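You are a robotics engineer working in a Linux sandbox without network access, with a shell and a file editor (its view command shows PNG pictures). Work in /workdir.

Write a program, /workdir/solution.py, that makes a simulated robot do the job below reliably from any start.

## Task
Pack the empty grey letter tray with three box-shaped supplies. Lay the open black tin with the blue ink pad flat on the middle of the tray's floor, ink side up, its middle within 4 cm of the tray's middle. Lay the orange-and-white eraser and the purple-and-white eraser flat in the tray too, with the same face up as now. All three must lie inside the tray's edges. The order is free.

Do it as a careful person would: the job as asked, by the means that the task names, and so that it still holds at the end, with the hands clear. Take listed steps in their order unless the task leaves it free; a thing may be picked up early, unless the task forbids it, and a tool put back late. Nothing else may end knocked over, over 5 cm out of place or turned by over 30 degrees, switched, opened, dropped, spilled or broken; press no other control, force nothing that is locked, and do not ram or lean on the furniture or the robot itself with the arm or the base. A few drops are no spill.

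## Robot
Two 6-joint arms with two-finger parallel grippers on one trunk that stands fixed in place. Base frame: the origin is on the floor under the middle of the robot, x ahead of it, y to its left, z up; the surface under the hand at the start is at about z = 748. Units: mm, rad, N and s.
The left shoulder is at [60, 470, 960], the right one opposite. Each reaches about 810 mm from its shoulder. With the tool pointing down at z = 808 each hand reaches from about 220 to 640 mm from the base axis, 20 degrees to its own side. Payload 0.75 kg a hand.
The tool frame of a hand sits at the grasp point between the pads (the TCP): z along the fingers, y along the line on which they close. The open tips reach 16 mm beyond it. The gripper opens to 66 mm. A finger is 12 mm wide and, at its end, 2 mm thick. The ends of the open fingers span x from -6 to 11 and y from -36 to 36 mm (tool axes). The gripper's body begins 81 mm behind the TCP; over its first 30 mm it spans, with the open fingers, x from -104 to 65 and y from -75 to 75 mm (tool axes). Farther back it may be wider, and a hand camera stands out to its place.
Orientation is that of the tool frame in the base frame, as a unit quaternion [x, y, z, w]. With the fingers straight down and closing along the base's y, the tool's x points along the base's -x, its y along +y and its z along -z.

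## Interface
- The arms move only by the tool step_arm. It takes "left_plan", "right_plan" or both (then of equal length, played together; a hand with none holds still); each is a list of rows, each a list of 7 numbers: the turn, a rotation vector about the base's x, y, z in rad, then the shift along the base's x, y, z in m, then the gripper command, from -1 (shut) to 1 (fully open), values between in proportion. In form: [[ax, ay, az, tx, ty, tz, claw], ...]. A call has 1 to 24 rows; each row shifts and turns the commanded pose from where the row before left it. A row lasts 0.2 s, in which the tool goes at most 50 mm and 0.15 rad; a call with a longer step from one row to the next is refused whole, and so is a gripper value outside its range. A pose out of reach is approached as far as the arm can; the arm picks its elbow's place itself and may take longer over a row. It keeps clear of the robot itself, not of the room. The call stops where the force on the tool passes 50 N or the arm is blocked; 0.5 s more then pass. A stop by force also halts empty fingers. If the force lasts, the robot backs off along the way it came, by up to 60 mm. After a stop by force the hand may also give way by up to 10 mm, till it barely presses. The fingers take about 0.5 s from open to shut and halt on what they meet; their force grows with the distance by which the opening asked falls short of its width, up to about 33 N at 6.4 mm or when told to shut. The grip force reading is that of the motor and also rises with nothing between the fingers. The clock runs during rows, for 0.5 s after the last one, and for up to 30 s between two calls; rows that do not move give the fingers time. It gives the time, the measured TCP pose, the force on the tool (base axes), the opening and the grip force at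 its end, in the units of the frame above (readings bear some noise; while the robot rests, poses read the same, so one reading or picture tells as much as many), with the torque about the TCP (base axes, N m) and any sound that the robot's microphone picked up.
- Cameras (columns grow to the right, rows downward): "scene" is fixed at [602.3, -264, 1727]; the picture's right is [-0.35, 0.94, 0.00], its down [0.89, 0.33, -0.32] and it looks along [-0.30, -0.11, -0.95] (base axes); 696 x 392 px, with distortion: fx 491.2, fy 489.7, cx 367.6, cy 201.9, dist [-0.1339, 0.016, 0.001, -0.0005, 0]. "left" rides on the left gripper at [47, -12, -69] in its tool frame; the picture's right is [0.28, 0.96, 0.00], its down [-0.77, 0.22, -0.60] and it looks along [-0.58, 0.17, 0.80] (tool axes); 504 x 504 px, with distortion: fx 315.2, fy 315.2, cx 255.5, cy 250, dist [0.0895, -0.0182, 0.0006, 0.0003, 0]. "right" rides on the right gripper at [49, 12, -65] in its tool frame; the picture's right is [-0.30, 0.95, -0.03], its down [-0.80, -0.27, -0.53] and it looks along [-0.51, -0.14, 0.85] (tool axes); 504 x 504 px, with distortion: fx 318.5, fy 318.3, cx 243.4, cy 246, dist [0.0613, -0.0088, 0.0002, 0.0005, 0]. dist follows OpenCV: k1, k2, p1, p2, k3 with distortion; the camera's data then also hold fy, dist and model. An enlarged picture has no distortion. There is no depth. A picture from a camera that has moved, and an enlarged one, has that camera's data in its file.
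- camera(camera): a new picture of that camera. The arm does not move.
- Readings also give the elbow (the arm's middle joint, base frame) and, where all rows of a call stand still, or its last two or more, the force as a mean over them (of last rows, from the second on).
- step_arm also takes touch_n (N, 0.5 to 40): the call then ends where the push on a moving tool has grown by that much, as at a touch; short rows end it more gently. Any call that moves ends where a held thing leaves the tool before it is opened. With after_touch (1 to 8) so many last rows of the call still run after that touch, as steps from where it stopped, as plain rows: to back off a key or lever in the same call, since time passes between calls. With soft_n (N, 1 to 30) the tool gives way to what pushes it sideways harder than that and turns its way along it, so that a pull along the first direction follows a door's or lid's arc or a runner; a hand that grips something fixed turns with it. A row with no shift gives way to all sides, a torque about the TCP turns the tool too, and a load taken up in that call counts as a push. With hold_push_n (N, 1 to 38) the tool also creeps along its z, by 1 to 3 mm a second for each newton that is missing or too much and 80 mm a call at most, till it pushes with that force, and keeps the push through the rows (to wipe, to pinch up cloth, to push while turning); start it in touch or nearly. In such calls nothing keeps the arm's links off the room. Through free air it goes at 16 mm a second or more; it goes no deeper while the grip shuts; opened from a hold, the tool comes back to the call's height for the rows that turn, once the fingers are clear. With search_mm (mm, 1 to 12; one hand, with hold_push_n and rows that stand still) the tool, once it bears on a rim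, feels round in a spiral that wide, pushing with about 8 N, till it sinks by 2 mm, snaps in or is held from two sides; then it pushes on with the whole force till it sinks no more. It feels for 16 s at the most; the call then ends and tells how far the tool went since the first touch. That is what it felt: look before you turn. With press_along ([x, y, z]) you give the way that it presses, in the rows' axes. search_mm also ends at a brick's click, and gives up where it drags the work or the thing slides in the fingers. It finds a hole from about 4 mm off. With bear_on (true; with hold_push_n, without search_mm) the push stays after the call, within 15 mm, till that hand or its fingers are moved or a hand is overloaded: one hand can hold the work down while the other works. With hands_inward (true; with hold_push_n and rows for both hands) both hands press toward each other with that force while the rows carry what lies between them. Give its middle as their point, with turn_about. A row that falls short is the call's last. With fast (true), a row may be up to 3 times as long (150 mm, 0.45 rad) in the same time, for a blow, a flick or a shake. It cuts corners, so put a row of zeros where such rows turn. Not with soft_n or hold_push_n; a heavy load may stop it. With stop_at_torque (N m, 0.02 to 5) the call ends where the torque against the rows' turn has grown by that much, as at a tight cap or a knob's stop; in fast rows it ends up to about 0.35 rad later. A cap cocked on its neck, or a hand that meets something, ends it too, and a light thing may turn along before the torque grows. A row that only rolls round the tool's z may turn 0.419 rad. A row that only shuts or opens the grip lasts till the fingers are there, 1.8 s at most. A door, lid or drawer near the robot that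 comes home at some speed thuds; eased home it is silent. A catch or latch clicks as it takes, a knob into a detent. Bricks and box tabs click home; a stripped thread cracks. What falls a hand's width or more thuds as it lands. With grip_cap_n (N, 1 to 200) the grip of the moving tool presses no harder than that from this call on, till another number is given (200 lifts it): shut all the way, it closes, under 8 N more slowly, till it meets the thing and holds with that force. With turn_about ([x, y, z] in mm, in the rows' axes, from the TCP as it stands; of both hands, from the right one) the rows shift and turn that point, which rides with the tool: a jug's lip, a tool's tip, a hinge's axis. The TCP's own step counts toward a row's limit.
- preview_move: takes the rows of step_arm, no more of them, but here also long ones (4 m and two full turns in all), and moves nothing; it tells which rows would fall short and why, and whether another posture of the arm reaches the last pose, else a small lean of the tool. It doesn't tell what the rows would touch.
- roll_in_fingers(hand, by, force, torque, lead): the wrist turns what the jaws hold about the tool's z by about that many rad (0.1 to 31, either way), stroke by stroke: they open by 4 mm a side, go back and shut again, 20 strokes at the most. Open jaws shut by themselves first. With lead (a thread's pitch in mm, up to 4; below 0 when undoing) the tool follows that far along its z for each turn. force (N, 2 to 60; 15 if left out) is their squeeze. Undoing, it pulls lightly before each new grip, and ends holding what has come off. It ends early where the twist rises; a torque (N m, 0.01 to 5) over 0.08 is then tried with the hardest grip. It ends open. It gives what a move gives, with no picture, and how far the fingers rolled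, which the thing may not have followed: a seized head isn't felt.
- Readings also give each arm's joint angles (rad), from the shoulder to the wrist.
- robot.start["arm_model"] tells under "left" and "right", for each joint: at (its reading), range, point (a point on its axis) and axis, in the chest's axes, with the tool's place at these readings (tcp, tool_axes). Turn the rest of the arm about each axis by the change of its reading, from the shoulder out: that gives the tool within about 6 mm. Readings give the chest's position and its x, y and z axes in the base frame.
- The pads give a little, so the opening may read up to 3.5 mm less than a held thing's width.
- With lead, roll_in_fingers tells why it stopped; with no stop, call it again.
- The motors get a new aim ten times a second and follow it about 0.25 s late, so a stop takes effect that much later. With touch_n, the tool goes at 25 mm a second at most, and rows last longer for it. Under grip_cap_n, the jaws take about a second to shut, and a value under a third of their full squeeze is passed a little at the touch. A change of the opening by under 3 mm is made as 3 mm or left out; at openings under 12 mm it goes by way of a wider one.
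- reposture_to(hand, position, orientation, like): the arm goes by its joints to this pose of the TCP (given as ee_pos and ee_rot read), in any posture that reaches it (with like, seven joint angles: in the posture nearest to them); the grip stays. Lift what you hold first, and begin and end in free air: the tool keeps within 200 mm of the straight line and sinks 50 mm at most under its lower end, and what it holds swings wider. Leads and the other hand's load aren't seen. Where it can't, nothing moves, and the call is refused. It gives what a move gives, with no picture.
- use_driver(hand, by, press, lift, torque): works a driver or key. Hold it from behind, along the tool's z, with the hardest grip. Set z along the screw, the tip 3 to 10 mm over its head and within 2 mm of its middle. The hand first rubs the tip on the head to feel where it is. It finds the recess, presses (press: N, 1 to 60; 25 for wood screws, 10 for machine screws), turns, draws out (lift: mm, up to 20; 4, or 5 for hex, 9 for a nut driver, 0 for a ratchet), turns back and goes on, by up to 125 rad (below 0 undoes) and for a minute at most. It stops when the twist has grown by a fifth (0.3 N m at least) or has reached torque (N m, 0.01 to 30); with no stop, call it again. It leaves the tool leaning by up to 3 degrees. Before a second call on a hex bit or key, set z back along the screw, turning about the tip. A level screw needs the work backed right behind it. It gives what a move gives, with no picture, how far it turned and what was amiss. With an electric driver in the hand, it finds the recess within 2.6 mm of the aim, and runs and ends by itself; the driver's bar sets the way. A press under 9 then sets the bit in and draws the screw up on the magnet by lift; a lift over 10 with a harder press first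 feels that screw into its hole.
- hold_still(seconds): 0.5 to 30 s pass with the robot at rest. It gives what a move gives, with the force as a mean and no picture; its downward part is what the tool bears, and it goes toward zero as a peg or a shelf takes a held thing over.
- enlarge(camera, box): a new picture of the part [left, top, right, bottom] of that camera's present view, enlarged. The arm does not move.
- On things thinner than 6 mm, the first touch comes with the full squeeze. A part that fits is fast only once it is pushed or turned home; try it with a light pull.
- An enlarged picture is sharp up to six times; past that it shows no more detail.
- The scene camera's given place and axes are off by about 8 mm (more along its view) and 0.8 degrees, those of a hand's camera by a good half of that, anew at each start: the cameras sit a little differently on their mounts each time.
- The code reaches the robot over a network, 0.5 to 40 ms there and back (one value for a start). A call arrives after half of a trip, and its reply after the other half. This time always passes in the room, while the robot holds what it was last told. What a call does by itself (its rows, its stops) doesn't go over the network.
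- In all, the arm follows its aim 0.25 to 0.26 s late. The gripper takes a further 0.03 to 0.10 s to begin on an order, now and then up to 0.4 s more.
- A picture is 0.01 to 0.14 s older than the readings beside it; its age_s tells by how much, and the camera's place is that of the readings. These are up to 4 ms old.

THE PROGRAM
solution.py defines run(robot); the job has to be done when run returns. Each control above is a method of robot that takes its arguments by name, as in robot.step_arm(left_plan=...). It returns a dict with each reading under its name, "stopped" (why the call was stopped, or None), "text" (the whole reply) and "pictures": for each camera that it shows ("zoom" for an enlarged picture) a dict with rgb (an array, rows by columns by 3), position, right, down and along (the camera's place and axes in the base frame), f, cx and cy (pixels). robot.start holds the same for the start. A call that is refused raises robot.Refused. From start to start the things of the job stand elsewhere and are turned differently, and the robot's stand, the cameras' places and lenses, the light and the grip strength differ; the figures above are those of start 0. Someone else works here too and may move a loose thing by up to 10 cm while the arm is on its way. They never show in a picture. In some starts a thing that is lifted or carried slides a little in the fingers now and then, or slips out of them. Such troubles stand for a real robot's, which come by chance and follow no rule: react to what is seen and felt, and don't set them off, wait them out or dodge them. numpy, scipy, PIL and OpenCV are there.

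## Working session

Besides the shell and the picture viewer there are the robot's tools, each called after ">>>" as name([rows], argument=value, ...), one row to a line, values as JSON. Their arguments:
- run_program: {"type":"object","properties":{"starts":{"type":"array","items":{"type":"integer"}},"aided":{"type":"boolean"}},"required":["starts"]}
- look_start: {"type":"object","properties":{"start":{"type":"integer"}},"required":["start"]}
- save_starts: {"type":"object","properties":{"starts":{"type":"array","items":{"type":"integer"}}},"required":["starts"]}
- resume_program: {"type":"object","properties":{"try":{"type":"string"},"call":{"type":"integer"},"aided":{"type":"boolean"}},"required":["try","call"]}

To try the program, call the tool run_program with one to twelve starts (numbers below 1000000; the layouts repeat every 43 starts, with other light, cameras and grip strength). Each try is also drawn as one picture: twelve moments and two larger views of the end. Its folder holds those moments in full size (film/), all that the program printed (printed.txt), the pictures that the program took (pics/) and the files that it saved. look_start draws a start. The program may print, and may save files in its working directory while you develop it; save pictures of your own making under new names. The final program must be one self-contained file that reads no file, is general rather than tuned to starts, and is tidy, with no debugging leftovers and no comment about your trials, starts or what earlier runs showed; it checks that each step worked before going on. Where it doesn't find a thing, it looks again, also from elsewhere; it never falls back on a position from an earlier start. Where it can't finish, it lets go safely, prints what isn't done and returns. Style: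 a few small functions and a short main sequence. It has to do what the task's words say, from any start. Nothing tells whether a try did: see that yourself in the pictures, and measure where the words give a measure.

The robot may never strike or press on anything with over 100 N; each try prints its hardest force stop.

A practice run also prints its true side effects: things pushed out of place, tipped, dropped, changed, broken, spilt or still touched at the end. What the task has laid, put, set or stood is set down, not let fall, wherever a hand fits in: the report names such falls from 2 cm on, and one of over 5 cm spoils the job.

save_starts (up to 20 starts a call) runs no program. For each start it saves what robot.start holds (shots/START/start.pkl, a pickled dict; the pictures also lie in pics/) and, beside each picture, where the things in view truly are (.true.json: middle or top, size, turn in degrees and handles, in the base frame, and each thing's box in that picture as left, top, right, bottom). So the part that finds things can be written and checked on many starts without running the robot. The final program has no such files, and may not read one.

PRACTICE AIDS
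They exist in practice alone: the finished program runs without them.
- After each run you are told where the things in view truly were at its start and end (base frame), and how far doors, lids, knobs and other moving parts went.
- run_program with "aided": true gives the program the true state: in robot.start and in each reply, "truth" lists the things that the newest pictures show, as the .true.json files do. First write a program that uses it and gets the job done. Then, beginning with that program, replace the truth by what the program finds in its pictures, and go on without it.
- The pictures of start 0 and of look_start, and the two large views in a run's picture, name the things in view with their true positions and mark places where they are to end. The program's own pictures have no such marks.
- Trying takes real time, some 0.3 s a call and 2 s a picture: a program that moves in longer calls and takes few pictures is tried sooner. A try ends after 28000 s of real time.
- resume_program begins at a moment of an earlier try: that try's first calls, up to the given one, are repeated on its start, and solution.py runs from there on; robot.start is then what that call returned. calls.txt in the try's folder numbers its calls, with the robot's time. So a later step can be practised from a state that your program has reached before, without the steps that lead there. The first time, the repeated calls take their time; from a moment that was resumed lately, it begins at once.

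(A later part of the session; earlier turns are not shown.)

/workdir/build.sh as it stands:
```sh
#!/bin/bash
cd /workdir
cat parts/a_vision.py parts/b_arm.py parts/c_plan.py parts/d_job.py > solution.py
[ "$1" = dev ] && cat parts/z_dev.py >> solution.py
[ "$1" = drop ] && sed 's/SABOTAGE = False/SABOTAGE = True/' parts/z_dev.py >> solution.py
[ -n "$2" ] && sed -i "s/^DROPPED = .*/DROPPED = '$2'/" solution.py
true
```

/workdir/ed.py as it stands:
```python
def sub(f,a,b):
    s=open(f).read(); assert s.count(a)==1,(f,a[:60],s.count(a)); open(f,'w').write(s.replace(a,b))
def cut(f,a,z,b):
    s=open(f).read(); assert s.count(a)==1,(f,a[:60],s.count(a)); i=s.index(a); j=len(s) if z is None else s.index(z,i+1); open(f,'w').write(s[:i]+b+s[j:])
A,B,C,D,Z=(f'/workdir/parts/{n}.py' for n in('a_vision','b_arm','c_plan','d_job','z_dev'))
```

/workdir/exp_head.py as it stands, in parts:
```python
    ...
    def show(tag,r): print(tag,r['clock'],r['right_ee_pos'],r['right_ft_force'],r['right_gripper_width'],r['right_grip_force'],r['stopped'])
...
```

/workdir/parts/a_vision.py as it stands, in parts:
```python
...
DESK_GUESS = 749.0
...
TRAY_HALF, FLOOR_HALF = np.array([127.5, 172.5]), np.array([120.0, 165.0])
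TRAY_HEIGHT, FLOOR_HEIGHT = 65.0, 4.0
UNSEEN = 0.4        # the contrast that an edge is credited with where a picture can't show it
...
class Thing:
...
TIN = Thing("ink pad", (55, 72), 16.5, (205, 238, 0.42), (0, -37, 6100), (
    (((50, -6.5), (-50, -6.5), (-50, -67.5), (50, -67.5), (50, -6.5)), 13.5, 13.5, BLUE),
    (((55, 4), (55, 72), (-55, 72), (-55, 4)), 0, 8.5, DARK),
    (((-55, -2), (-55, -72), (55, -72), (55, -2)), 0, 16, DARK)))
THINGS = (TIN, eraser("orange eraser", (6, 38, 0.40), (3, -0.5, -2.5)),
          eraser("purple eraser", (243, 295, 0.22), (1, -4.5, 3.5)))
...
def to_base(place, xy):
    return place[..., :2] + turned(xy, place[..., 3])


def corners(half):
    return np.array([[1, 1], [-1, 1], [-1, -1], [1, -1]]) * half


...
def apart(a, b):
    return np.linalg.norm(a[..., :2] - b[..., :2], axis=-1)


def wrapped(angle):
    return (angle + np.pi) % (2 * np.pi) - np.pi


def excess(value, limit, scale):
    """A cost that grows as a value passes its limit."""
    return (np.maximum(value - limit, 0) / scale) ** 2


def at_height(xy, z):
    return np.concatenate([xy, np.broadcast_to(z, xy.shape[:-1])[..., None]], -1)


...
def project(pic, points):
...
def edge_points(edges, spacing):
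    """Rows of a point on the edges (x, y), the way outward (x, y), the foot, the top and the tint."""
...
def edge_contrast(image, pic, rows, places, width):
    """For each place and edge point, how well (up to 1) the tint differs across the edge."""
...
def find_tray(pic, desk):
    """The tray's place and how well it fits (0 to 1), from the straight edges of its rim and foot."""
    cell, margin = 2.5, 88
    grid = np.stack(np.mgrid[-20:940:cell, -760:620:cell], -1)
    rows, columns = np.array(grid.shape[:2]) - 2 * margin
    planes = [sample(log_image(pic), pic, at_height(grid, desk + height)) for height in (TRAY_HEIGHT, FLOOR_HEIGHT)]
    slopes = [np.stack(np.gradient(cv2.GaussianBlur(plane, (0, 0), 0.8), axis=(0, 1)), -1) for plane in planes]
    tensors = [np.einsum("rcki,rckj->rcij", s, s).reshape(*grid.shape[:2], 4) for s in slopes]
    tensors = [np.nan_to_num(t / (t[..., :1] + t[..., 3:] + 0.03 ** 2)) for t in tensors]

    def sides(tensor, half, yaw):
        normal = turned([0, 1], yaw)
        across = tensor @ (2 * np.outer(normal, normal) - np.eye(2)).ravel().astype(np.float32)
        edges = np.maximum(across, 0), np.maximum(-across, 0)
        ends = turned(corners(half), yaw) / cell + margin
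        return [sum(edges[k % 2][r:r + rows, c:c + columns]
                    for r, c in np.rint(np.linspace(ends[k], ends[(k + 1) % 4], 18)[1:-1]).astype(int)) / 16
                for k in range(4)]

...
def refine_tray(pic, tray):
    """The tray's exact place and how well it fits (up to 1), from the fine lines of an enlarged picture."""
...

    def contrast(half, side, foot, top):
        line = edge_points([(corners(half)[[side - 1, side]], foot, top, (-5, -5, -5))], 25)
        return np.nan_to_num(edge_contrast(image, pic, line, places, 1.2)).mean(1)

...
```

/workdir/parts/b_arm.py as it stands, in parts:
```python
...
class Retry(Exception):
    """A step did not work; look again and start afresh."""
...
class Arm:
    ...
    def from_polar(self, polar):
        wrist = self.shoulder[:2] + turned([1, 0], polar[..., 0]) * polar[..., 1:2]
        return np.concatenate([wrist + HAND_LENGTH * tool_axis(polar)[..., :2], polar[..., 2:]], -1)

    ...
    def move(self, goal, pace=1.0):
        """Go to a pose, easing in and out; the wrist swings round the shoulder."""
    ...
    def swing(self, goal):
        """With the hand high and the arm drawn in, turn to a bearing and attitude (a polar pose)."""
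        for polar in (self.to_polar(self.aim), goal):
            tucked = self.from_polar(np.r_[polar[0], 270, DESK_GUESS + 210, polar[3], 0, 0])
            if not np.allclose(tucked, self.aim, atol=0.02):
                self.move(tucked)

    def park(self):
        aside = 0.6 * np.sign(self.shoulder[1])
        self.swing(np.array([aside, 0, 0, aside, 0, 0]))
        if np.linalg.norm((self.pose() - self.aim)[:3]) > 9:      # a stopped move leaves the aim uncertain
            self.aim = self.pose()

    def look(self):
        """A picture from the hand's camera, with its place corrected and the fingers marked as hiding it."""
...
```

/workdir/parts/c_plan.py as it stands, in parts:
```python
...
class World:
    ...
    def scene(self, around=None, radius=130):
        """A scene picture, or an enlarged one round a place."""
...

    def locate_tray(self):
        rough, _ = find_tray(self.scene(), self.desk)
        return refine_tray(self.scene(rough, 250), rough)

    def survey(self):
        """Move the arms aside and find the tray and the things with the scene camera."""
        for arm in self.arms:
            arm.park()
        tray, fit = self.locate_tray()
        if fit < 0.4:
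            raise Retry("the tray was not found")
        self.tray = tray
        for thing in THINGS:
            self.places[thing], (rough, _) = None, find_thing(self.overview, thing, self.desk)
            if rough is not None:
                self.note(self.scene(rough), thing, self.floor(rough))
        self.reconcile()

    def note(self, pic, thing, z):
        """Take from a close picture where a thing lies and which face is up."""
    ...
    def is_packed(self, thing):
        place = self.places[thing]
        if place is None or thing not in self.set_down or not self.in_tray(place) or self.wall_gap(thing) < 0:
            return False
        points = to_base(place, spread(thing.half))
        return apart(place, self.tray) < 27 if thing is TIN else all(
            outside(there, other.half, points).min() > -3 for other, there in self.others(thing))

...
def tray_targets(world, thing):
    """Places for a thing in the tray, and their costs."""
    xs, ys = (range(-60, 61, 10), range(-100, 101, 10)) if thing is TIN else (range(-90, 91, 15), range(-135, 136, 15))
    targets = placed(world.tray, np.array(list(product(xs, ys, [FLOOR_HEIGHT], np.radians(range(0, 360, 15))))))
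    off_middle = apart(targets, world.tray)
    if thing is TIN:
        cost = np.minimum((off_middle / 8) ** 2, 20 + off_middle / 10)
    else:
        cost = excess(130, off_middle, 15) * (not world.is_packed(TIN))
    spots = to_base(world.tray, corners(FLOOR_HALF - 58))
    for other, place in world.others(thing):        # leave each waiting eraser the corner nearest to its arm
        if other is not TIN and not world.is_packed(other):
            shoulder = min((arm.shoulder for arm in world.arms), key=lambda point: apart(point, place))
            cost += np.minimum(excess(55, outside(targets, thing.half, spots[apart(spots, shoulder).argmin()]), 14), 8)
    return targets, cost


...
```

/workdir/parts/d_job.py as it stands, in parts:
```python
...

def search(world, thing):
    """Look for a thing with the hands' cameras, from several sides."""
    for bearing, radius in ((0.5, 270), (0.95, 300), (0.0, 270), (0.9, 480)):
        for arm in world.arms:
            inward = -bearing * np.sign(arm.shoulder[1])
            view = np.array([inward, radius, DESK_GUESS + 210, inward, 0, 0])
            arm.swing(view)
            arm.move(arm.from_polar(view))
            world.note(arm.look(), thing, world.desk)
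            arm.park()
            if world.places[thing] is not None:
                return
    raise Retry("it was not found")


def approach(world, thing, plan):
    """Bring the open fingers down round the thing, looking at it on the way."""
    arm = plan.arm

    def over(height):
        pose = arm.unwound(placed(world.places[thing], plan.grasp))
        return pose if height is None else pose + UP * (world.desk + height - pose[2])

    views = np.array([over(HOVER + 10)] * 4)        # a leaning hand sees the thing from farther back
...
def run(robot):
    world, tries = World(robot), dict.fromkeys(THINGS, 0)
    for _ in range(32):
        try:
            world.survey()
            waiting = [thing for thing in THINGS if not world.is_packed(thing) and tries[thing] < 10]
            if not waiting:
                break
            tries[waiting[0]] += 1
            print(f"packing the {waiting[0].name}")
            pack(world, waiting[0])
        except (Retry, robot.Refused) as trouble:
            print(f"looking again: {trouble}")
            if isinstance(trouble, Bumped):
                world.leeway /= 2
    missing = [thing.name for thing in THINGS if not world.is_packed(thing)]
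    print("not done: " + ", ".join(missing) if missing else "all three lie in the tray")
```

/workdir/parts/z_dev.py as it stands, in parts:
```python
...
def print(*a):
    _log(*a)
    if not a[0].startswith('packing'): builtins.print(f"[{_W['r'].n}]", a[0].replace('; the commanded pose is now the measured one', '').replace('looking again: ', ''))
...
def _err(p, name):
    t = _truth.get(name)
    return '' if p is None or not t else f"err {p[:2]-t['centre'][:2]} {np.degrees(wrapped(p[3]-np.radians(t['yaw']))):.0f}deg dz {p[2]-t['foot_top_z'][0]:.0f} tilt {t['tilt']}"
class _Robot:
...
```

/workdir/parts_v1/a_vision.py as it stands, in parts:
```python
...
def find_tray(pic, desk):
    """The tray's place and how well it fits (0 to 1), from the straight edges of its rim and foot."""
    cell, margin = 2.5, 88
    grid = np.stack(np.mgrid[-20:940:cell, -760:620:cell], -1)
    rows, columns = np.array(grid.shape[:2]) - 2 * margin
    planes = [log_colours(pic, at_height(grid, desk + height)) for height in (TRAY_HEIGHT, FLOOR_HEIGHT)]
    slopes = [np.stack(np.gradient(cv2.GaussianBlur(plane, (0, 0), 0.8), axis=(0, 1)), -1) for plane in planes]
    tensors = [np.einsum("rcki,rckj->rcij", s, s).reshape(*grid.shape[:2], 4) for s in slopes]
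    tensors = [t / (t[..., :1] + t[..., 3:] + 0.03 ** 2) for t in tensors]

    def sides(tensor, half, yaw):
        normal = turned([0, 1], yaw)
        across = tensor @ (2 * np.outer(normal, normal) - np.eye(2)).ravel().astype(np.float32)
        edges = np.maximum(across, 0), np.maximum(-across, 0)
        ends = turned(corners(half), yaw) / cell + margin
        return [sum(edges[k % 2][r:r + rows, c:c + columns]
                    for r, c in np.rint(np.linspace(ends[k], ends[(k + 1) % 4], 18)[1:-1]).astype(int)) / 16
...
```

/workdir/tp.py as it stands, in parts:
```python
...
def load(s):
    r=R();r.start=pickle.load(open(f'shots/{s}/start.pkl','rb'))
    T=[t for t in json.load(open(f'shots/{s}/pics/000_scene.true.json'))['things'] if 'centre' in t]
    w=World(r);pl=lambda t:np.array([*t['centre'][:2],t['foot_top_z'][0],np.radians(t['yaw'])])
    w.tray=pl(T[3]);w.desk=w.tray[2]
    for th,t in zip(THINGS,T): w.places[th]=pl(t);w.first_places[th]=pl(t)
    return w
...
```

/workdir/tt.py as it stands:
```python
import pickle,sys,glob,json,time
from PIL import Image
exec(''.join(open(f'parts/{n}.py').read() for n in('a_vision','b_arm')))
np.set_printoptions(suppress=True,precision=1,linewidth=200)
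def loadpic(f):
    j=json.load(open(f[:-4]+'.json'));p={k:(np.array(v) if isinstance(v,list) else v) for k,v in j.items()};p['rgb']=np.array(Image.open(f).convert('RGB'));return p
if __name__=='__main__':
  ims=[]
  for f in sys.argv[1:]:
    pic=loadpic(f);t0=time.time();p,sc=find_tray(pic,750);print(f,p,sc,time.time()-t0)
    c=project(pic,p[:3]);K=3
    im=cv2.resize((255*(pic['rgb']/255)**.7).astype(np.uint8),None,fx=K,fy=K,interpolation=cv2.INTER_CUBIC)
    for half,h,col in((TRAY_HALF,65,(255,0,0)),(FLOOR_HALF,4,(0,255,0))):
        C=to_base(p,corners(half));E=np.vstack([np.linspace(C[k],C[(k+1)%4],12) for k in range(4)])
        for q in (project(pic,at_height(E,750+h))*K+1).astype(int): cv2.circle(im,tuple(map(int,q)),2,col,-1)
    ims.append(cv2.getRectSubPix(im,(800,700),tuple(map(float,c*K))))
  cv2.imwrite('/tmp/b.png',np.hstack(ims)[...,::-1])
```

>>> run_program(starts=[86,87,90,92,94,96,98,100,101,105], aided=true)

```text
start 86: the program ran to its end; ended at 159 s after 161 calls; force stops 0; side effects: none; picture: runs/024_start86/film.png
truly, at the start (base frame, mm): ink pad middle [249.0, -527.0, 756.0], turned 44.0 degrees; out tray top [438.0, -322.0, 752.0], turned -149.0 degrees; eraser middle [421.0, -577.0, 754.0], turned -4.0 degrees; eraser middle [513.0, -81.0, 754.0], turned -28.0 degrees; out tray middle [438.0, -322.0, 781.0], turned -149.0 degrees
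truly, at the end (base frame, mm): ink pad middle [420.0, -335.0, 760.0], turned 137.0 degrees; out tray top [438.0, -322.0, 752.0], turned -149.0 degrees; eraser middle [517.0, -400.0, 758.0], turned -44.0 degrees; eraser middle [320.0, -255.0, 758.0], turned 138.0 degrees; window monitor minus button middle [545.0, -879.0, 865.0], slid to -0.0 (shut 0.0, open 2.0); window monitor plus button middle [531.0, -895.0, 865.0], slid to -0.0 (shut 0.0, open 2.0); window monitor input button middle [517.0, -910.0, 865.0], slid to -0.0 (shut 0.0, open 2.0); window monitor power button middle [503.0, -926.0, 865.0], slid to -0.0 (shut 0.0, open 2.0); out tray middle [438.0, -322.0, 781.0], turned -149.0 degrees; window monitor screen middle [704.0, -773.0, 1009.0], turned to 9.0 degrees (shut 0.0, open 15.0)
truly, parts that move: window monitor screen turns from 0 (shut) to 15 (open) degrees: 9 at the start, 9 to 9 on the way, 9 at the end; window monitor minus button slides from 0 (shut) to 2 (open) mm: -0 at the start, -0 to -0 on the way, -0 at the end; window monitor plus button slides from 0 (shut) to 2 (open) mm: -0 at the start, -0 to -0 on the way, -0 at the end; window monitor input button slides from 0 (shut) to 2 (open) mm: -0 at the start, -0 to -0 on the way, -0 at the end; window monitor power button slides from 0 (shut) to 2 (open) mm: -0 at the start, -0 to -0 on the way, -0 at the end
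[160] all three lie in the tray
END off 22 [(14, 0, 4), (25, 0, 4), (14, 0, 4)] (wall gap, tilt, height)

start 87: the program ran to its end; ended at 175 s after 175 calls; force stops 0; side effects: none; picture: runs/024_start87/film.png
truly, at the start (base frame, mm): ink pad middle [412.0, -400.0, 758.0], turned -143.0 degrees; out tray top [366.0, -71.0, 754.0], turned 1.0 degrees; eraser middle [591.0, -344.0, 756.0], turned 174.0 degrees; eraser middle [490.0, 166.0, 756.0], turned -34.0 degrees; out tray middle [366.0, -71.0, 783.0], turned 1.0 degrees
truly, at the end (base frame, mm): ink pad middle [365.0, -78.0, 762.0], turned 144.0 degrees; out tray top [366.0, -72.0, 754.0], turned 1.0 degrees; eraser middle [420.0, -183.0, 760.0], turned 131.0 degrees; eraser middle [425.0, 38.0, 760.0], turned -1.0 degrees; keyboard middle [616.0, -730.0, 763.0], turned -109.0 degrees
truly, parts that move: window monitor plus button slides from 0 (shut) to 2 (open) mm: -0 at the start, -0 to -0 on the way, -0 at the end; window monitor input button slides from 0 (shut) to 2 (open) mm: -0 at the start, -0 to -0 on the way, -0 at the end; window monitor minus button slides from 0 (shut) to 2 (open) mm: -0 at the start, -0 to -0 on the way, -0 at the end; window monitor power button slides from 0 (shut) to 2 (open) mm: -0 at the start, -0 to -0 on the way, -0 at the end
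[174] all three lie in the tray
END off 7 [(32, 0, 4), (21, 0, 4), (28, 0, 4)] (wall gap, tilt, height)

start 90: the program ran to its end; ended at 348 s after 320 calls; force stops 0; side effects: none; picture: runs/024_start90/film.png
truly, at the start (base frame, mm): ink pad middle [413.0, -150.0, 758.0], turned 21.0 degrees; out tray top [445.0, 141.0, 754.0], turned -84.0 degrees; eraser middle [395.0, 314.0, 755.0], turned 173.0 degrees; eraser middle [531.0, -48.0, 755.0], turned -116.0 degrees; out tray middle [445.0, 141.0, 782.0], turned -84.0 degrees
truly, at the end (base frame, mm): ink pad middle [437.0, 140.0, 762.0], turned 6.0 degrees; out tray top [445.0, 141.0, 754.0], turned -84.0 degrees; eraser middle [533.0, 205.0, 759.0], turned -175.0 degrees; eraser middle [339.0, 106.0, 759.0], turned -88.0 degrees; computer mouse middle [616.0, -783.0, 769.0], turned -79.0 degrees; report page middle [637.0, 767.0, 750.0], its own corners [[483.0, 863.0, 750.0], [495.0, 654.0, 751.0], [791.0, 671.0, 750.0], [779.0, 880.0, 751.0]], 100% lying open; report page middle [638.0, 770.0, 750.0], its own corners [[483.0, 866.0, 750.0], [496.0, 656.0, 750.0], [793.0, 675.0, 750.0], [780.0, 885.0, 751.0]], 100% lying open; report page middle [640.0, 769.0, 751.0], its own corners [[488.0, 868.0, 751.0], [495.0, 658.0, 751.0], [792.0, 669.0, 750.0], [785.0, 879.0, 751.0]], 100% lying open; report page middle [643.0, 766.0, 751.0], its own corners [[491.0, 865.0, 751.0], [499.0, 655.0, 751.0], [796.0, 667.0, 751.0], [787.0, 877.0, 751.0]], 100% lying open
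[17] it is not where it was expected
[48] stopped in row 11 (right hand): the held thing left the tool
[74] stopped in row 2 (left hand): the held thing left the tool
[105] it is not in the fingers
[319] all three lie in the tray
END off 8 [(48, 0, 4), (40, 0, 4), (43, 0, 4)] (wall gap, tilt, height)

start 92: the program ran to its end; ended at 180 s after 166 calls; force stops 0; side effects: none; picture: runs/024_start92/film.png
truly, at the start (base frame, mm): ink pad middle [357.0, -290.0, 757.0], turned -131.0 degrees; out tray top [389.0, 38.0, 753.0], turned -103.0 degrees; eraser middle [430.0, 212.0, 755.0], turned 96.0 degrees; eraser middle [651.0, -229.0, 755.0], turned 91.0 degrees; out tray middle [389.0, 38.0, 781.0], turned -103.0 degrees
truly, at the end (base frame, mm): ink pad middle [380.0, 39.0, 761.0], turned 168.0 degrees; out tray top [389.0, 38.0, 753.0], turned -103.0 degrees; eraser middle [497.0, 51.0, 759.0], turned 169.0 degrees; eraser middle [476.0, -17.0, 759.0], turned 79.0 degrees; computer mouse middle [433.0, -929.0, 768.0], turned -91.0 degrees; keyboard middle [616.0, -776.0, 762.0], turned -42.0 degrees
truly, parts that move: window monitor screen turns from 0 (shut) to 15 (open) degrees: 9 at the start, 9 to 9 on the way, 9 at the end
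[165] all three lie in the tray
END off 9 [(46, 0, 4), (31, 0, 4), (55, 0, 4)] (wall gap, tilt, height)

start 94: the program ran to its end; ended at 226 s after 199 calls; force stops 0; side effects: none; picture: runs/024_start94/film.png
truly, at the start (base frame, mm): ink pad middle [256.0, -263.0, 749.0], turned 105.0 degrees; out tray top [420.0, 65.0, 745.0], turned -94.0 degrees; eraser middle [523.0, -102.0, 747.0], turned -11.0 degrees; eraser middle [262.0, 320.0, 747.0], turned -123.0 degrees; out tray middle [420.0, 65.0, 774.0], turned -94.0 degrees
truly, at the end (base frame, mm): ink pad middle [406.0, 50.0, 753.0], turned -6.0 degrees; out tray top [420.0, 65.0, 745.0], turned -94.0 degrees; eraser middle [305.0, 37.0, 751.0], turned -95.0 degrees; eraser middle [515.0, 110.0, 751.0], turned -3.0 degrees; computer mouse middle [497.0, -874.0, 760.0], turned -85.0 degrees
[81] it is not where it was expected
[198] all three lie in the tray
END off 21 [(30, 0, 4), (41, 0, 4), (42, 0, 4)] (wall gap, tilt, height)

start 96: the program ran to its end; ended at 1036 s after 876 calls; force stops 0; side effects: none; picture: runs/024_start96/film.png
truly, at the start (base frame, mm): ink pad middle [302.0, -330.0, 765.0], turned 24.0 degrees; out tray top [425.0, 54.0, 761.0], turned -88.0 degrees; eraser middle [395.0, -222.0, 763.0], turned -95.0 degrees; eraser middle [233.0, 311.0, 763.0], turned -111.0 degrees; out tray middle [425.0, 54.0, 789.0], turned -88.0 degrees
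truly, at the end (base frame, mm): ink pad middle [415.0, 65.0, 769.0], turned -166.0 degrees; out tray top [416.0, 59.0, 761.0], turned -89.0 degrees; eraser middle [326.0, -12.0, 767.0], turned -179.0 degrees; eraser middle [521.0, 119.0, 767.0], turned -179.0 degrees; computer mouse middle [475.0, -912.0, 776.0], turned -94.0 degrees
[17] it is not where it was expected
[507] stopped in row 6 (left hand): the held thing left the tool
[536] end_over_end
  -> purple tilt 0 gap -131 h 0
[630] the tray does not stand still
[793] it is not where it was expected
[808] it is not where it was expected
[823] it is not where it was expected
[838] it is not where it was expected
[853] it is not where it was expected
[868] it is not where it was expected
[875] not done: ink pad, purple eraser
END off 6 [(31, 0, 4), (40, 0, 4), (28, 0, 4)] (wall gap, tilt, height)

start 98: the program ran to its end; ended at 200 s after 190 calls; force stops 0; side effects: none; picture: runs/024_start98/film.png
truly, at the start (base frame, mm): ink pad middle [602.0, -191.0, 757.0], turned -88.0 degrees; out tray top [424.0, 92.0, 753.0], turned -99.0 degrees; eraser middle [550.0, -88.0, 755.0], turned 180.0 degrees; eraser middle [420.0, 258.0, 755.0], turned 172.0 degrees; out tray middle [424.0, 92.0, 782.0], turned -99.0 degrees; computer mouse middle [640.0, -829.0, 768.0], turned -80.0 degrees
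truly, at the end (base frame, mm): ink pad middle [425.0, 91.0, 761.0], turned -27.0 degrees; out tray top [424.0, 92.0, 753.0], turned -99.0 degrees; eraser middle [298.0, 66.0, 759.0], turned -85.0 degrees; eraser middle [331.0, 176.0, 759.0], turned 82.0 degrees
truly, parts that move: window monitor minus button slides from 0 (shut) to 2 (open) mm: -0 at the start, -0 to -0 on the way, -0 at the end
[30] stopped in row 6 (right hand): the held thing left the tool
[189] all three lie in the tray
END off 1 [(34, 0, 4), (26, 0, 4), (20, 0, 4)] (wall gap, tilt, height)

start 100: the program ran to its end; ended at 167 s after 167 calls; force stops 0; side effects: none; picture: runs/024_start100/film.png
truly, at the start (base frame, mm): ink pad middle [572.0, -324.0, 760.0], turned -60.0 degrees; out tray top [385.0, -20.0, 756.0], turned -2.0 degrees; eraser middle [482.0, 252.0, 758.0], turned -25.0 degrees; eraser middle [643.0, -89.0, 758.0], turned -30.0 degrees; out tray middle [385.0, -20.0, 784.0], turned -2.0 degrees
truly, at the end (base frame, mm): ink pad middle [382.0, -25.0, 764.0], turned -32.0 degrees; out tray top [385.0, -20.0, 756.0], turned -2.0 degrees; eraser middle [443.0, 82.0, 762.0], turned -5.0 degrees; eraser middle [459.0, -145.0, 762.0], turned -46.0 degrees; computer mouse middle [542.0, -899.0, 771.0], turned -85.0 degrees
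truly, parts that move: window monitor minus button slides from 0 (shut) to 2 (open) mm: -0 at the start, -0 to -0 on the way, -0 at the end; window monitor plus button slides from 0 (shut) to 2 (open) mm: -0 at the start, -0 to -0 on the way, -0 at the end; window monitor screen turns from 0 (shut) to 15 (open) degrees: 9 at the start, 9 to 9 on the way, 9 at the end; window monitor input button slides from 0 (shut) to 2 (open) mm: -0 at the start, -0 to -0 on the way, -0 at the end; window monitor power button slides from 0 (shut) to 2 (open) mm: -0 at the start, -0 to -0 on the way, -0 at the end
[166] all three lie in the tray
END off 6 [(34, 0, 4), (34, 0, 4), (12, 0, 4)] (wall gap, tilt, height)

start 101: the program ran to its end; ended at 178 s after 170 calls; force stops 0; side effects: none; picture: runs/024_start101/film.png
truly, at the start (base frame, mm): ink pad middle [487.0, -245.0, 762.0], turned -114.0 degrees; out tray top [382.0, -27.0, 758.0], turned -79.0 degrees; eraser middle [495.0, 241.0, 760.0], turned -88.0 degrees; eraser middle [646.0, -231.0, 760.0], turned -62.0 degrees; out tray middle [382.0, -27.0, 786.0], turned -79.0 degrees
truly, at the end (base frame, mm): ink pad middle [372.0, -37.0, 766.0], turned -173.0 degrees; out tray top [382.0, -27.0, 758.0], turned -79.0 degrees; eraser middle [261.0, 7.0, 764.0], turned -78.0 degrees; eraser middle [487.0, -64.0, 764.0], turned 9.0 degrees; report page middle [623.0, 735.0, 755.0], its own corners [[469.0, 830.0, 755.0], [482.0, 621.0, 755.0], [778.0, 639.0, 754.0], [765.0, 849.0, 755.0]], 100% lying open; report page middle [625.0, 738.0, 754.0], its own corners [[469.0, 833.0, 754.0], [483.0, 623.0, 755.0], [780.0, 644.0, 754.0], [766.0, 853.0, 755.0]], 100% lying open; report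 page middle [627.0, 737.0, 755.0], its own corners [[474.0, 835.0, 755.0], [483.0, 625.0, 755.0], [779.0, 638.0, 755.0], [771.0, 848.0, 755.0]], 100% lying open; report page middle [630.0, 734.0, 755.0], its own corners [[477.0, 832.0, 755.0], [487.0, 622.0, 756.0], [783.0, 636.0, 755.0], [774.0, 846.0, 756.0]], 100% lying open; computer mouse middle [602.0, -848.0, 773.0], turned -77.0 degrees
[169] all three lie in the tray
END off 14 [(36, 0, 4), (32, 0, 4), (38, 0, 4)] (wall gap, tilt, height)

start 105: the program ran to its end; ended at 195 s after 180 calls; force stops 0; side effects: none; picture: runs/024_start105/film.png
truly, at the start (base frame, mm): ink pad middle [383.0, -285.0, 761.0], turned -18.0 degrees; out tray top [396.0, 97.0, 757.0], turned -92.0 degrees; eraser middle [519.0, -218.0, 759.0], turned -52.0 degrees; eraser middle [295.0, 274.0, 759.0], turned 168.0 degrees; out tray middle [396.0, 97.0, 785.0], turned -92.0 degrees
truly, at the end (base frame, mm): ink pad middle [396.0, 77.0, 765.0], turned 160.0 degrees; out tray top [396.0, 97.0, 757.0], turned -92.0 degrees; eraser middle [286.0, 65.0, 763.0], turned -93.0 degrees; eraser middle [280.0, 156.0, 763.0], turned 170.0 degrees; computer mouse middle [480.0, -870.0, 772.0], turned -68.0 degrees
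[12] it is not where it was expected
[179] all three lie in the tray
END off 20 [(15, 0, 4), (45, 0, 4), (15, 0, 4)] (wall gap, tilt, height)
```

```bash
cd /workdir && grep "tray \[\|packing\|scene ink" runs/024_start96/log.txt | sed 's/  */ /g; s/dz.*//' | cut -c1-100 | head -50; python3 tz.py runs/024_start96/tray.pkl; cat tz.py
```

```text
[6] tray [456. 50. 749. 1.6] 0.67 moved 21 err [31. -4.] 179deg 
[7] scene ink pad [ 310.7 -332.1 749. 0.4] fit 0.91 err [ 8.7 -2.1] -1deg 
[9] packing the ink pad
[21] tray [430.5 43.5 749. 4.7] 0.65 moved 3 err [ 5.5 -10.5] -1deg 
[22] scene ink pad [ 367.3 -413.3 749. 0.4] fit 0.91 err [ 2.3 -9.3] -1deg 
[24] packing the ink pad
[51] tray [353. 50. 759.6 1.6] 0.55 moved 3 err [-72. -4.] 179deg 
[54] tray [427.5 51.5 759.6 4.7] 0.54 moved 2 err [ 2.5 -2.5] -1deg 
[83] tray [451.5 52.5 759.6 1.6] 0.63 moved 24 err [26.5 -1.5] 179deg 
[84] scene ink pad [355.9 48.1 763.6 2.1] fit 0.82 err [ 8.9 -0.9] -0deg 
[86] packing the ink pad
[115] tray [350.5 58. 759.6 1.6] 0.53 moved 26 err [-69.5 3. ] 178deg 
[140] tray [350. 56.5 759.6 1.6] 0.57 moved 23 err [-70. 1.5] 179deg 
[141] scene ink pad [447.4 55.2 763.6 -3.2] fit 0.79 err [6.4 2.2] -0deg 
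[143] packing the ink pad
[169] tray [415. 51.5 759.6 4.7] 0.57 moved 2 err [-5. -3.5] -1deg 
[172] tray [332.5 2. 759.6 0. ] 0.42 moved 3 err [-87.5 -53. ] 88deg 
[199] tray [341.5 50. 759.6 1.6] 0.56 moved 32 err [-78.5 -5. ] 178deg 
[200] scene ink pad [410.4 56.5 763.6 -3.2] fit 0.81 err [-3.6 -5.5] 0deg 
[202] packing the ink pad
[228] tray [413.5 51.5 759.6 4.7] 0.58 moved 2 err [-6.5 -3.5] -1deg 
[231] tray [434. 52.5 759.6 1.6] 0.48 moved 24 err [14. -2.5] 179deg 
[254] tray [340. 50. 759.6 1.6] 0.56 moved 30 err [-80. -5.] 179deg 
[255] scene ink pad [412.8 52.3 763.6 -3.2] fit 0.81 err [-4.2 -4.7] -0deg 
[257] packing the ink pad
[282] tray [418. 50.5 759.6 4.7] 0.58 moved 4 err [-2. -4.5] -1deg 
[285] tray [335.5 2. 759.6 0. ] 0.39 moved 4 err [-84.5 -53. ] 88deg 
[312] tray [340. 50. 759.6 1.6] 0.55 moved 30 err [-80. -5.] 178deg 
[313] scene ink pad [413.2 54.7 763.6 -3.2] fit 0.81 err [-3.8 -5.3] 0deg 
[315] packing the ink pad
[342] tray [414. 51.5 759.6 4.7] 0.55 moved 2 err [-6. -3.5] -1deg 
[367] tray [435.5 51.5 759.6 1.6] 0.64 moved 26 err [15.5 -3.5] 179deg 
[368] scene ink pad [337.5 55.4 763.6 -3.2] fit 0.84 err [-4.5 -4.6] 0deg 
[370] packing the ink pad
[396] tray [343. 49.5 759.6 1.6] 0.54 moved 26 err [-77. -5.5] 178deg 
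[422] tray [436.5 50. 759.6 1.6] 0.63 moved 24 err [16.5 -5. ] 179deg 
[423] scene ink pad [430. 55.2 763.6 -2.1] fit 0.84 err [-2. -5.8] -1deg 
[425] packing the orange eraser
[452] tray [442. 48. 759.6 1.6] 0.51 moved 20 err [22. -7.] -180deg 
[476] tray [441.5 49. 759.6 1.6] 0.63 moved 24 err [21.5 -6. ] 179deg 
[477] scene ink pad [436. 54.4 763.6 -2.1] fit 0.84 err [ 4. -6.6] -1deg 
[479] packing the purple eraser
[512] tray [436.5 49. 759.6 1.6] 0.63 moved 24 err [16.5 -6. ] 179deg 
[513] scene ink pad [430. 54.5 763.6 -2.1] fit 0.84 err [-2. -6.5] -1deg 
[515] packing the purple eraser
[539] tray [424. 51.5 759.6 1.6] 0.61 moved 24 err [ 6. -6.5] -180deg 
[570] tray [423.5 52.5 759.6 1.6] 0.62 moved 21 err [ 5.5 -5.5] -180deg 
[571] scene ink pad [417.8 57.6 763.6 -2.1] fit 0.84 err [-11.2 -6.4] -0deg 
[573] packing the purple eraser
[600] tray [342. 51.5 759.6 1.6] 0.55 moved 26 err [-76. -6.5] 179deg 
import pickle,sys,glob,time
exec(''.join(open(f'parts/{n}.py').read() for n in('a_vision','b_arm')))
ims=[]
for f in sys.argv[1:]:
    d=pickle.load(open(f,'rb'));pic=d['zoom']
    im=(255*(pic['rgb']/255)**.8).astype(np.uint8)
    cv2.putText(im,f[5:-9],(130,20),0,.6,(255,255,0),2)
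    ims.append(im[:,125:575])
n=3;ims+=[ims[0]*0]*(-len(ims)%n)
cv2.imwrite('/tmp/b.png',np.vstack([np.hstack(ims[i:i+n]) for i in range(0,len(ims),n)])[...,::-1])
```

View /tmp/b.png

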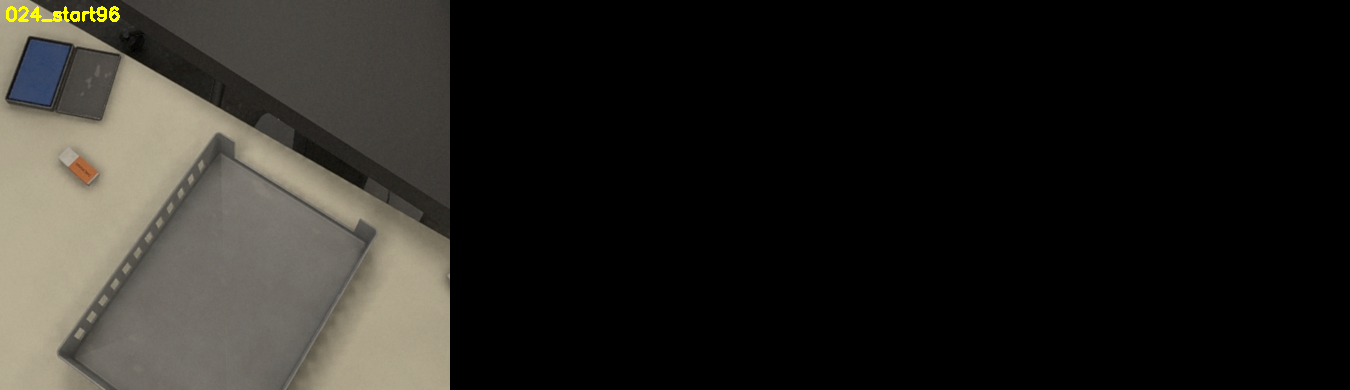

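```bash
cd /workdir && ls runs/024_start96/pics | grep scene.png | head -8; python3 tt.py $(ls runs/024_start96/pics/*scene.png | sed -n '2p;8p')
```

```text
000_scene.png
006_scene.png
023_scene.png
057_scene.png
060_scene.png
094_scene.png
131_scene.png
159_scene.png
runs/024_start96/pics/006_scene.png [435.   50.  750.    1.6] 0.5088291 0.43389081954956055
runs/024_start96/pics/159_scene.png [352.5  52.5 750.    1.6] 0.5777445 0.4197838306427002
```

View /tmp/b.png

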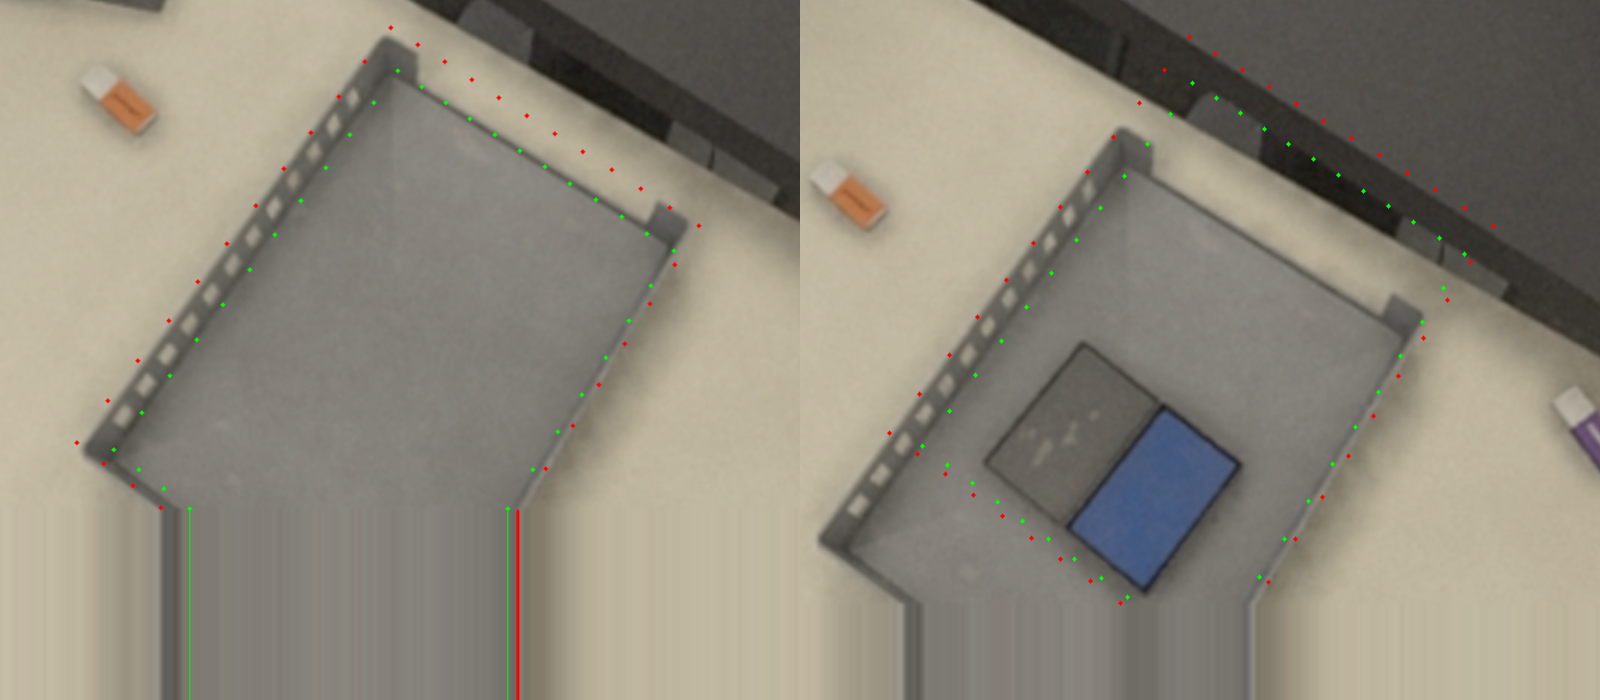

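```bash
cd /workdir && ls runs/024_start96/pics | head -12; cat runs/024_start96/pics/007_zoom.json; echo; cat runs/024_start96/pics/006_scene.json; echo; ls runs/*/tray.pkl | wc -l; ls runs/*/pics/*scene.png | wc -l; nproc
```

```text
000_left.json
000_left.png
000_right.json
000_right.png
000_scene.json
000_scene.png
006_scene.json
006_scene.png
007_zoom.json
007_zoom.png
008_zoom.json
008_zoom.png
{"position": [553.7, 198.6, 1811.5], "right": [-0.563, 0.8264, 0.0], "down": [0.7448, 0.5074, -0.4334], "along": [-0.3582, -0.244, -0.9012], "f": 782.5, "cx": 392.4, "cy": 73.1, "age_s": 0.027}
{"position": [553.7, 198.6, 1811.5], "right": [-0.563, 0.8264, 0.0], "down": [0.7448, 0.5074, -0.4334], "along": [-0.3582, -0.244, -0.9012], "f": 502.4, "cx": 365.0, "cy": 195.2, "fy": 503.0, "dist": [-0.0877, 0.0157, -0.0003, -0.0018, 0], "model": "radial", "age_s": 0.043}
50
827
2
```

```bash
cd /workdir && cat > t7.py <<'E'
import tt,os,re
from tt import *
from multiprocessing import Pool
def crop(pic,tray,way,share):
    px=project(pic,at_height(to_base(tray,corners(TRAY_HALF)),tray[2]+40));ax=way%2;lo,hi=px[:,ax].min(),px[:,ax].max();p=dict(pic)
    if way<2:
        k=int(max(lo+share*(hi-lo),0));p['rgb']=pic['rgb'][k:] if ax else pic['rgb'][:,k:];p['cy' if ax else 'cx']-=k
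    else:
        k=int(hi-share*(hi-lo));p['rgb']=pic['rgb'][:k] if ax else pic['rgb'][:,:k]
    return p
def items():
    out=[]
    for f in sorted(glob.glob('runs/*/tray.pkl')):
        d=os.path.dirname(f);t=pickle.load(open(f,'rb'))['truth'].get('out tray')
        if not t or t['centre'][0]==0: continue
        tray=np.array([*t['centre'][:2],t['foot_top_z'][0],np.radians(t['yaw'])])
        P=sorted(glob.glob(d+'/pics/*.png'));S=[(P[i],P[i+1],'zoom' in P[i+2]) for i in range(len(P)-2) if 'scene' in P[i] and 'zoom' in P[i+1]]
        sv=[s for s in S if s[2]];ca=[s for s in S if not s[2]]
        for s in sv[:1]+sv[-1:]+ca[:1]: out.append((*s,tray))
    return out
def one(a):
    i,(fs,fz,survey,tray)=a;S,Z=loadpic(fs),loadpic(fz);o=[]
    for cut in (0,1) if survey else (0,):
        s,z=(crop(p,tray,i%4,.24) if cut else p for p in(S,Z))
        if 'r' in MODE: r,f=find_tray(s,tray[2]);o.append(('rough',survey,cut,fs[5:-10].replace('_start','/').replace('pics/',''),f,apart(r,tray),0))
        if 'f' in MODE: r,f=refine_tray(z,tray+[6,-5,0,.01]);o.append(('fine',survey,cut,fs[5:-10].replace('_start','/').replace('pics/',''),f,apart(r,tray),abs(wrapped(r[3]-tray[3]))>1,r))
    return o
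MODE=sys.argv[1]
if __name__=='__main__':
  R=sum(Pool(2).map(one,list(enumerate(items()))),[])
  for key in sorted({r[:3] for r in R}):
    X=[r for r in R if r[:3]==key];ref={r[3]:r[-1] for r in R if r[:3]==(key[0],key[1],0)}
    bad=[r for r in X if r[5]>(40 if key[0]=='rough' else 27) or r[6] or key[0]=='fine' and apart(r[-1],ref[r[3]])>8]
    print(key,len(X),'bad',len(bad),'fit',np.percentile([r[4] for r in X],[0,10,50,90]).round(2).tolist(),[f'{r[3]} {r[4]:.2f} e{r[5]:.0f}' for r in bad[:6]])
E
time python3 t7.py rf
```

```text
('fine', False, 0) 37 bad 8 fit [0.24, 0.6, 0.73, 0.83] ['016/15/049 0.70 e34', '016/16/040 0.81 e19', '016/3/035 0.77 e8', '018/50/340 0.24 e34', '019/53/051 0.72 e35', '020/46/134 0.82 e23']
('fine', True, 0) 98 bad 16 fit [0.18, 0.59, 0.78, 0.93] ['015/1/006 0.58 e34', '015/1/200 0.45 e33', '015/13/006 0.76 e19', '015/13/208 0.63 e14', '015/2/207 0.48 e17', '015/4/239 0.44 e35']
('fine', True, 1) 98 bad 42 fit [0.14, 0.44, 0.59, 0.71] ['015/1/006 0.48 e34', '015/1/200 0.37 e27', '015/13/208 0.38 e33', '015/2/006 0.60 e14', '015/2/207 0.41 e17', '015/4/239 0.39 e12']
('rough', False, 0) 37 bad 4 fit [0.43, 0.57, 0.67, 0.76] ['018/50/340 0.43 e148', '020/50/074 0.63 e133', '024/90/159 0.53 e129', '024/96/057 0.47 e70']
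('rough', True, 0) 98 bad 5 fit [0.51, 0.64, 0.79, 0.86] ['015/1/006 0.64 e50', '015/1/200 0.64 e50', '018/50/372 0.52 e44', '019/53/007 0.67 e59', '024/96/913 0.59 e95']
('rough', True, 1) 98 bad 29 fit [0.31, 0.41, 0.49, 0.56] ['015/1/006 0.53 e52', '015/1/200 0.38 e46', '015/13/208 0.45 e246', '015/2/207 0.51 e80', '015/3/304 0.58 e114', '015/7/006 0.48 e53']
real	2m57.675s
user	5m3.899s
sys	0m45.249s
```

```bash
cd /workdir && python3 - <<'E'
from ed import *
sub(A,"    tensors = [np.nan_to_num(t / (t[..., :1] + t[..., 3:] + 0.03 ** 2)) for t in tensors]","    tensors = [t / (t[..., :1] + t[..., 3:] + 0.03 ** 2) for t in tensors]")
sub(A,"        edges = np.maximum(across, 0), np.maximum(-across, 0)","        edges = np.nan_to_num(np.maximum([across, -across], 0), nan=UNSEEN)")
cut(A,"    def contrast(half, side, foot, top):",None,'''    def contrast(paths, foot, top, either_way=True):
        line = edge_points([(path, foot, top, (-5, -5, -5)) for path in paths], 20)
        values = edge_contrast(image, pic, line, places, 1.2)
        seen = np.nan_to_num(values).mean(1)
        return (abs(seen) if either_way else seen) + UNSEEN * np.isnan(values).mean(1)

    lip, posts = [((-100, -167), (100, -167))], [((x, -172.5), (x + 25, -172.5)) for x in (-127, 102)]
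    score = contrast(lip, 0, 18) + contrast(posts, TRAY_HEIGHT, TRAY_HEIGHT) / 2
    for wall in range(3):
        inner, outer, foot = ([corners(half)[[wall - 1, wall]]] for half in (TRAY_HALF - 2, TRAY_HALF, FLOOR_HALF + 1))
        score += contrast(inner, TRAY_HEIGHT, TRAY_HEIGHT, either_way=False)
        score += contrast(outer, TRAY_HEIGHT, TRAY_HEIGHT) / 2 + contrast(foot, 2, 2) / 2
    return places[score.argmax()], score.max() / 7.5
''')
s=open('t7.py').read()
s=s.replace("glob.glob('runs/*/tray.pkl')","glob.glob('runs/016*/tray.pkl')+glob.glob('runs/02[03-9]*/tray.pkl')+glob.glob('runs/03*/tray.pkl')")
s=s.replace("        P=sorted","        m=re.search(r'scene ink pad.*err \\[(.*?)\\]',open(d+'/log.txt').read());tray[:2]+=np.array(m[1].split(),float)\n        P=sorted")
s=s.replace("for s in sv[:1]+sv[-1:]+ca[:1]: out.append((*s,tray))","for s,k in zip(sv[:1]+sv[-1:]+ca[:1],(1,2,0)): out.append((*s[:2],k,tray))")
s=s.replace("else 27) or r[6] or","else 20) or").replace("bad[:6]","bad[:5]")
open('t7.py','w').write(s)
E
time python3 t7.py rf
```

```text
('fine', 0, 0) 34 bad 0 fit [0.54, 0.6, 0.71, 0.82] []
('fine', 1, 0) 34 bad 0 fit [0.59, 0.63, 0.77, 0.91] []
('fine', 1, 1) 34 bad 3 fit [0.55, 0.62, 0.68, 0.78] ['016/130/006 0.55 e8', '024/105/007 0.66 e5', '024/90/006 0.59 e7']
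('fine', 2, 0) 34 bad 0 fit [0.61, 0.63, 0.76, 0.93] []
('fine', 2, 1) 34 bad 1 fit [0.6, 0.61, 0.69, 0.79] ['016/18/211 0.65 e8']
('rough', 0, 0) 34 bad 2 fit [0.53, 0.59, 0.67, 0.76] ['020/50/074 0.63 e134', '024/90/159 0.53 e127']
('rough', 1, 0) 34 bad 0 fit [0.62, 0.69, 0.78, 0.86] []
('rough', 1, 1) 34 bad 0 fit [0.54, 0.57, 0.64, 0.69] []
('rough', 2, 0) 34 bad 0 fit [0.61, 0.71, 0.79, 0.86] []
('rough', 2, 1) 34 bad 3 fit [0.56, 0.58, 0.65, 0.7] ['020/56/437 0.58 e259', '024/105/200 0.65 e42', '024/96/913 0.56 e306']
real	2m44.091s
user	4m44.537s
sys	0m33.107s
```

```bash
cd /workdir && python3 - <<'E'
from ed import *
cut(C,"    def locate_tray(self):","    def survey",'''    def in_view(self, places):
        half = np.array(self.overview["rgb"].shape[1::-1]) / 2
        return (abs(project(self.overview, places[:, :3]) - half) < half - 30).all(1)

    def locate_tray(self):
        """The tray's place and how well it fits. A new place has to fit clearly better than the old one."""
        rough, _ = find_tray(self.scene(), self.desk)
        found = refine_tray(self.scene(rough, 250), rough)
        if self.tray is None or apart(found[0], self.tray) < 15:
            return found
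        stayed = refine_tray(self.scene(self.tray, 250), self.tray)
        return found if found[1] > stayed[1] + 0.05 else stayed

''')
sub(C,"        if fit < 0.4:\n            raise Retry(\"the tray","        if fit < 0.45:\n            raise Retry(\"the tray")
sub(C,"cost = excess(130, off_middle, 15) * (not world.is_packed(TIN))","cost = excess(130, off_middle, 15) * (not world.is_packed(TIN)) + 8 * ~world.in_view(targets)")
cut(D,"def search(world, thing):","def approach",'''def search(world):
    """Look with the hands' cameras, from several sides, for what the scene camera doesn't show."""
    for (bearing, radius), arm in product(((0.5, 270), (0.95, 300), (0.0, 270), (0.9, 480)), world.arms):
        unseen = [thing for thing in THINGS if world.places[thing] is None]
        if not unseen:
            break
        inward = -bearing * np.sign(arm.shoulder[1])
        view = np.array([inward, radius, DESK_GUESS + 210, inward, 0, 0])
        arm.swing(view)
        arm.move(arm.from_polar(view), 0.7)
        pic = arm.look()
        arm.park()
        for thing in unseen:
            world.note(pic, thing, world.desk)


''')
sub(D,"        search(world, thing)\n","        raise Retry(\"it was not found\")\n")
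sub(D,"            world.survey()\n","            world.survey()\n            search(world)\n")
E
./build.sh dev && python3 smoke.py; grep "packing\|looking\|PLAN\|scene ink\|TARGET" runs/024_start90/log.txt | sed 's/  */ /g; s/dz.*//' | cut -c1-120 | head -40
```

```text
3/0: 1 [149] all three lie in the tray; 1/1: 12 [467] not done: orange eraser; 8/2: 12 [514] all three lie in the tray; 12/3: 19 [492] not done: orange eraser, purple eraser; 5/4: 1 [140] all three lie in the tray; 9/5: 28 [614] not done: orange eraser, purple eraser; 14/6: 13 [421] not done: orange eraser; 0/7: 15 [500] not done: orange eraser
[7] scene ink pad [ 409.6 -151.4 749. 0.3] fit 0.89 err [-3.4 -1.4] -1deg 
[9] packing the ink pad
[9] PLAN ink pad as_it_lay left at [-54. 28. 5.8] ypr [270. 34. 0.] open 40.0 (0.9s)
[17] looking again: it is not where it was expected
[22] scene ink pad [ 386.8 -210.9 749. 0.3] fit 0.89 err [ 0.8 -3.9] -0deg 
[24] packing the ink pad
[24] PLAN ink pad as_it_lay right at [54. 40. 5.3] ypr [270. 28. 0.] open 40.0 (0.9s)
[48] looking again: stopped in row 11 (right hand): the held thing left the tool; the commanded pose is now the measured
[53] scene ink pad [ 456.7 -133.8 751.8 0.6] fit 0.89 err [5.7 1.2] -1deg 
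[55] packing the ink pad
[55] PLAN ink pad as_it_lay left at [-54. 40. 5.8] ypr [270. 34. 0.] open 40.0 (0.7s)
[74] looking again: stopped in row 2 (left hand): the held thing left the tool; the commanded pose is now the measured o
[81] scene ink pad [ 398.4 -139.8 751.8 0.6] fit 0.90 err [-5.6 -2.8] -0deg 
[83] packing the ink pad
[83] PLAN ink pad as_it_lay left at [-54. 28. 5.8] ypr [270. 34. 0.] open 40.0 (1.0s)
[105] looking again: it is not in the fingers
[110] scene ink pad [ 344.3 -143.2 751.8 0.6] fit 0.88 err [-3.7 -5.2] -0deg 
[112] packing the ink pad
[112] PLAN ink pad as_it_lay right at [-54. 28. 6.2] ypr [90. 40. 0.] open 40.0 (1.1s)
[139] TARGET [367.8 142.7 762. ] [96. 40. 0.]
[164] scene ink pad [435.3 114. 755.8 0. ] fit 0.78 err [1.3 4. ] -1deg 
[166] packing the ink pad
[166] PLAN ink pad as_it_lay left at [-54. 28. 3.] ypr [270. 0. 0.] open 40.0 (0.1s)
[190] TARGET [383.8 155.6 758.8] [-84. 0. 0.]
[215] scene ink pad [436.5 134.2 755.8 0.1] fit 0.76 err [-0.5 -5.8] -1deg 
[217] packing the orange eraser
[217] PLAN orange eraser as_it_lay left at [16. 0. 2.8] ypr [180. 8. -6.3] open 38.0 (0.2s)
[243] TARGET [522.9 195.5 757.3] [6. 8. 0.]
[268] scene ink pad [435.7 140.2 755.8 0.1] fit 0.76 err [-1.3 0.2] -1deg 
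[270] packing the purple eraser
[270] PLAN purple eraser as_it_lay right at [-4. 0. 5.2] ypr [180. 28. -6.3] open 52.0 (0.6s)
[292] TARGET [339.4 118.4 759.7] [96. 28. 0.]
[317] scene ink pad [439.6 139.6 755.8 0.1] fit 0.75 err [ 2.6 -0.4] -0deg 
```

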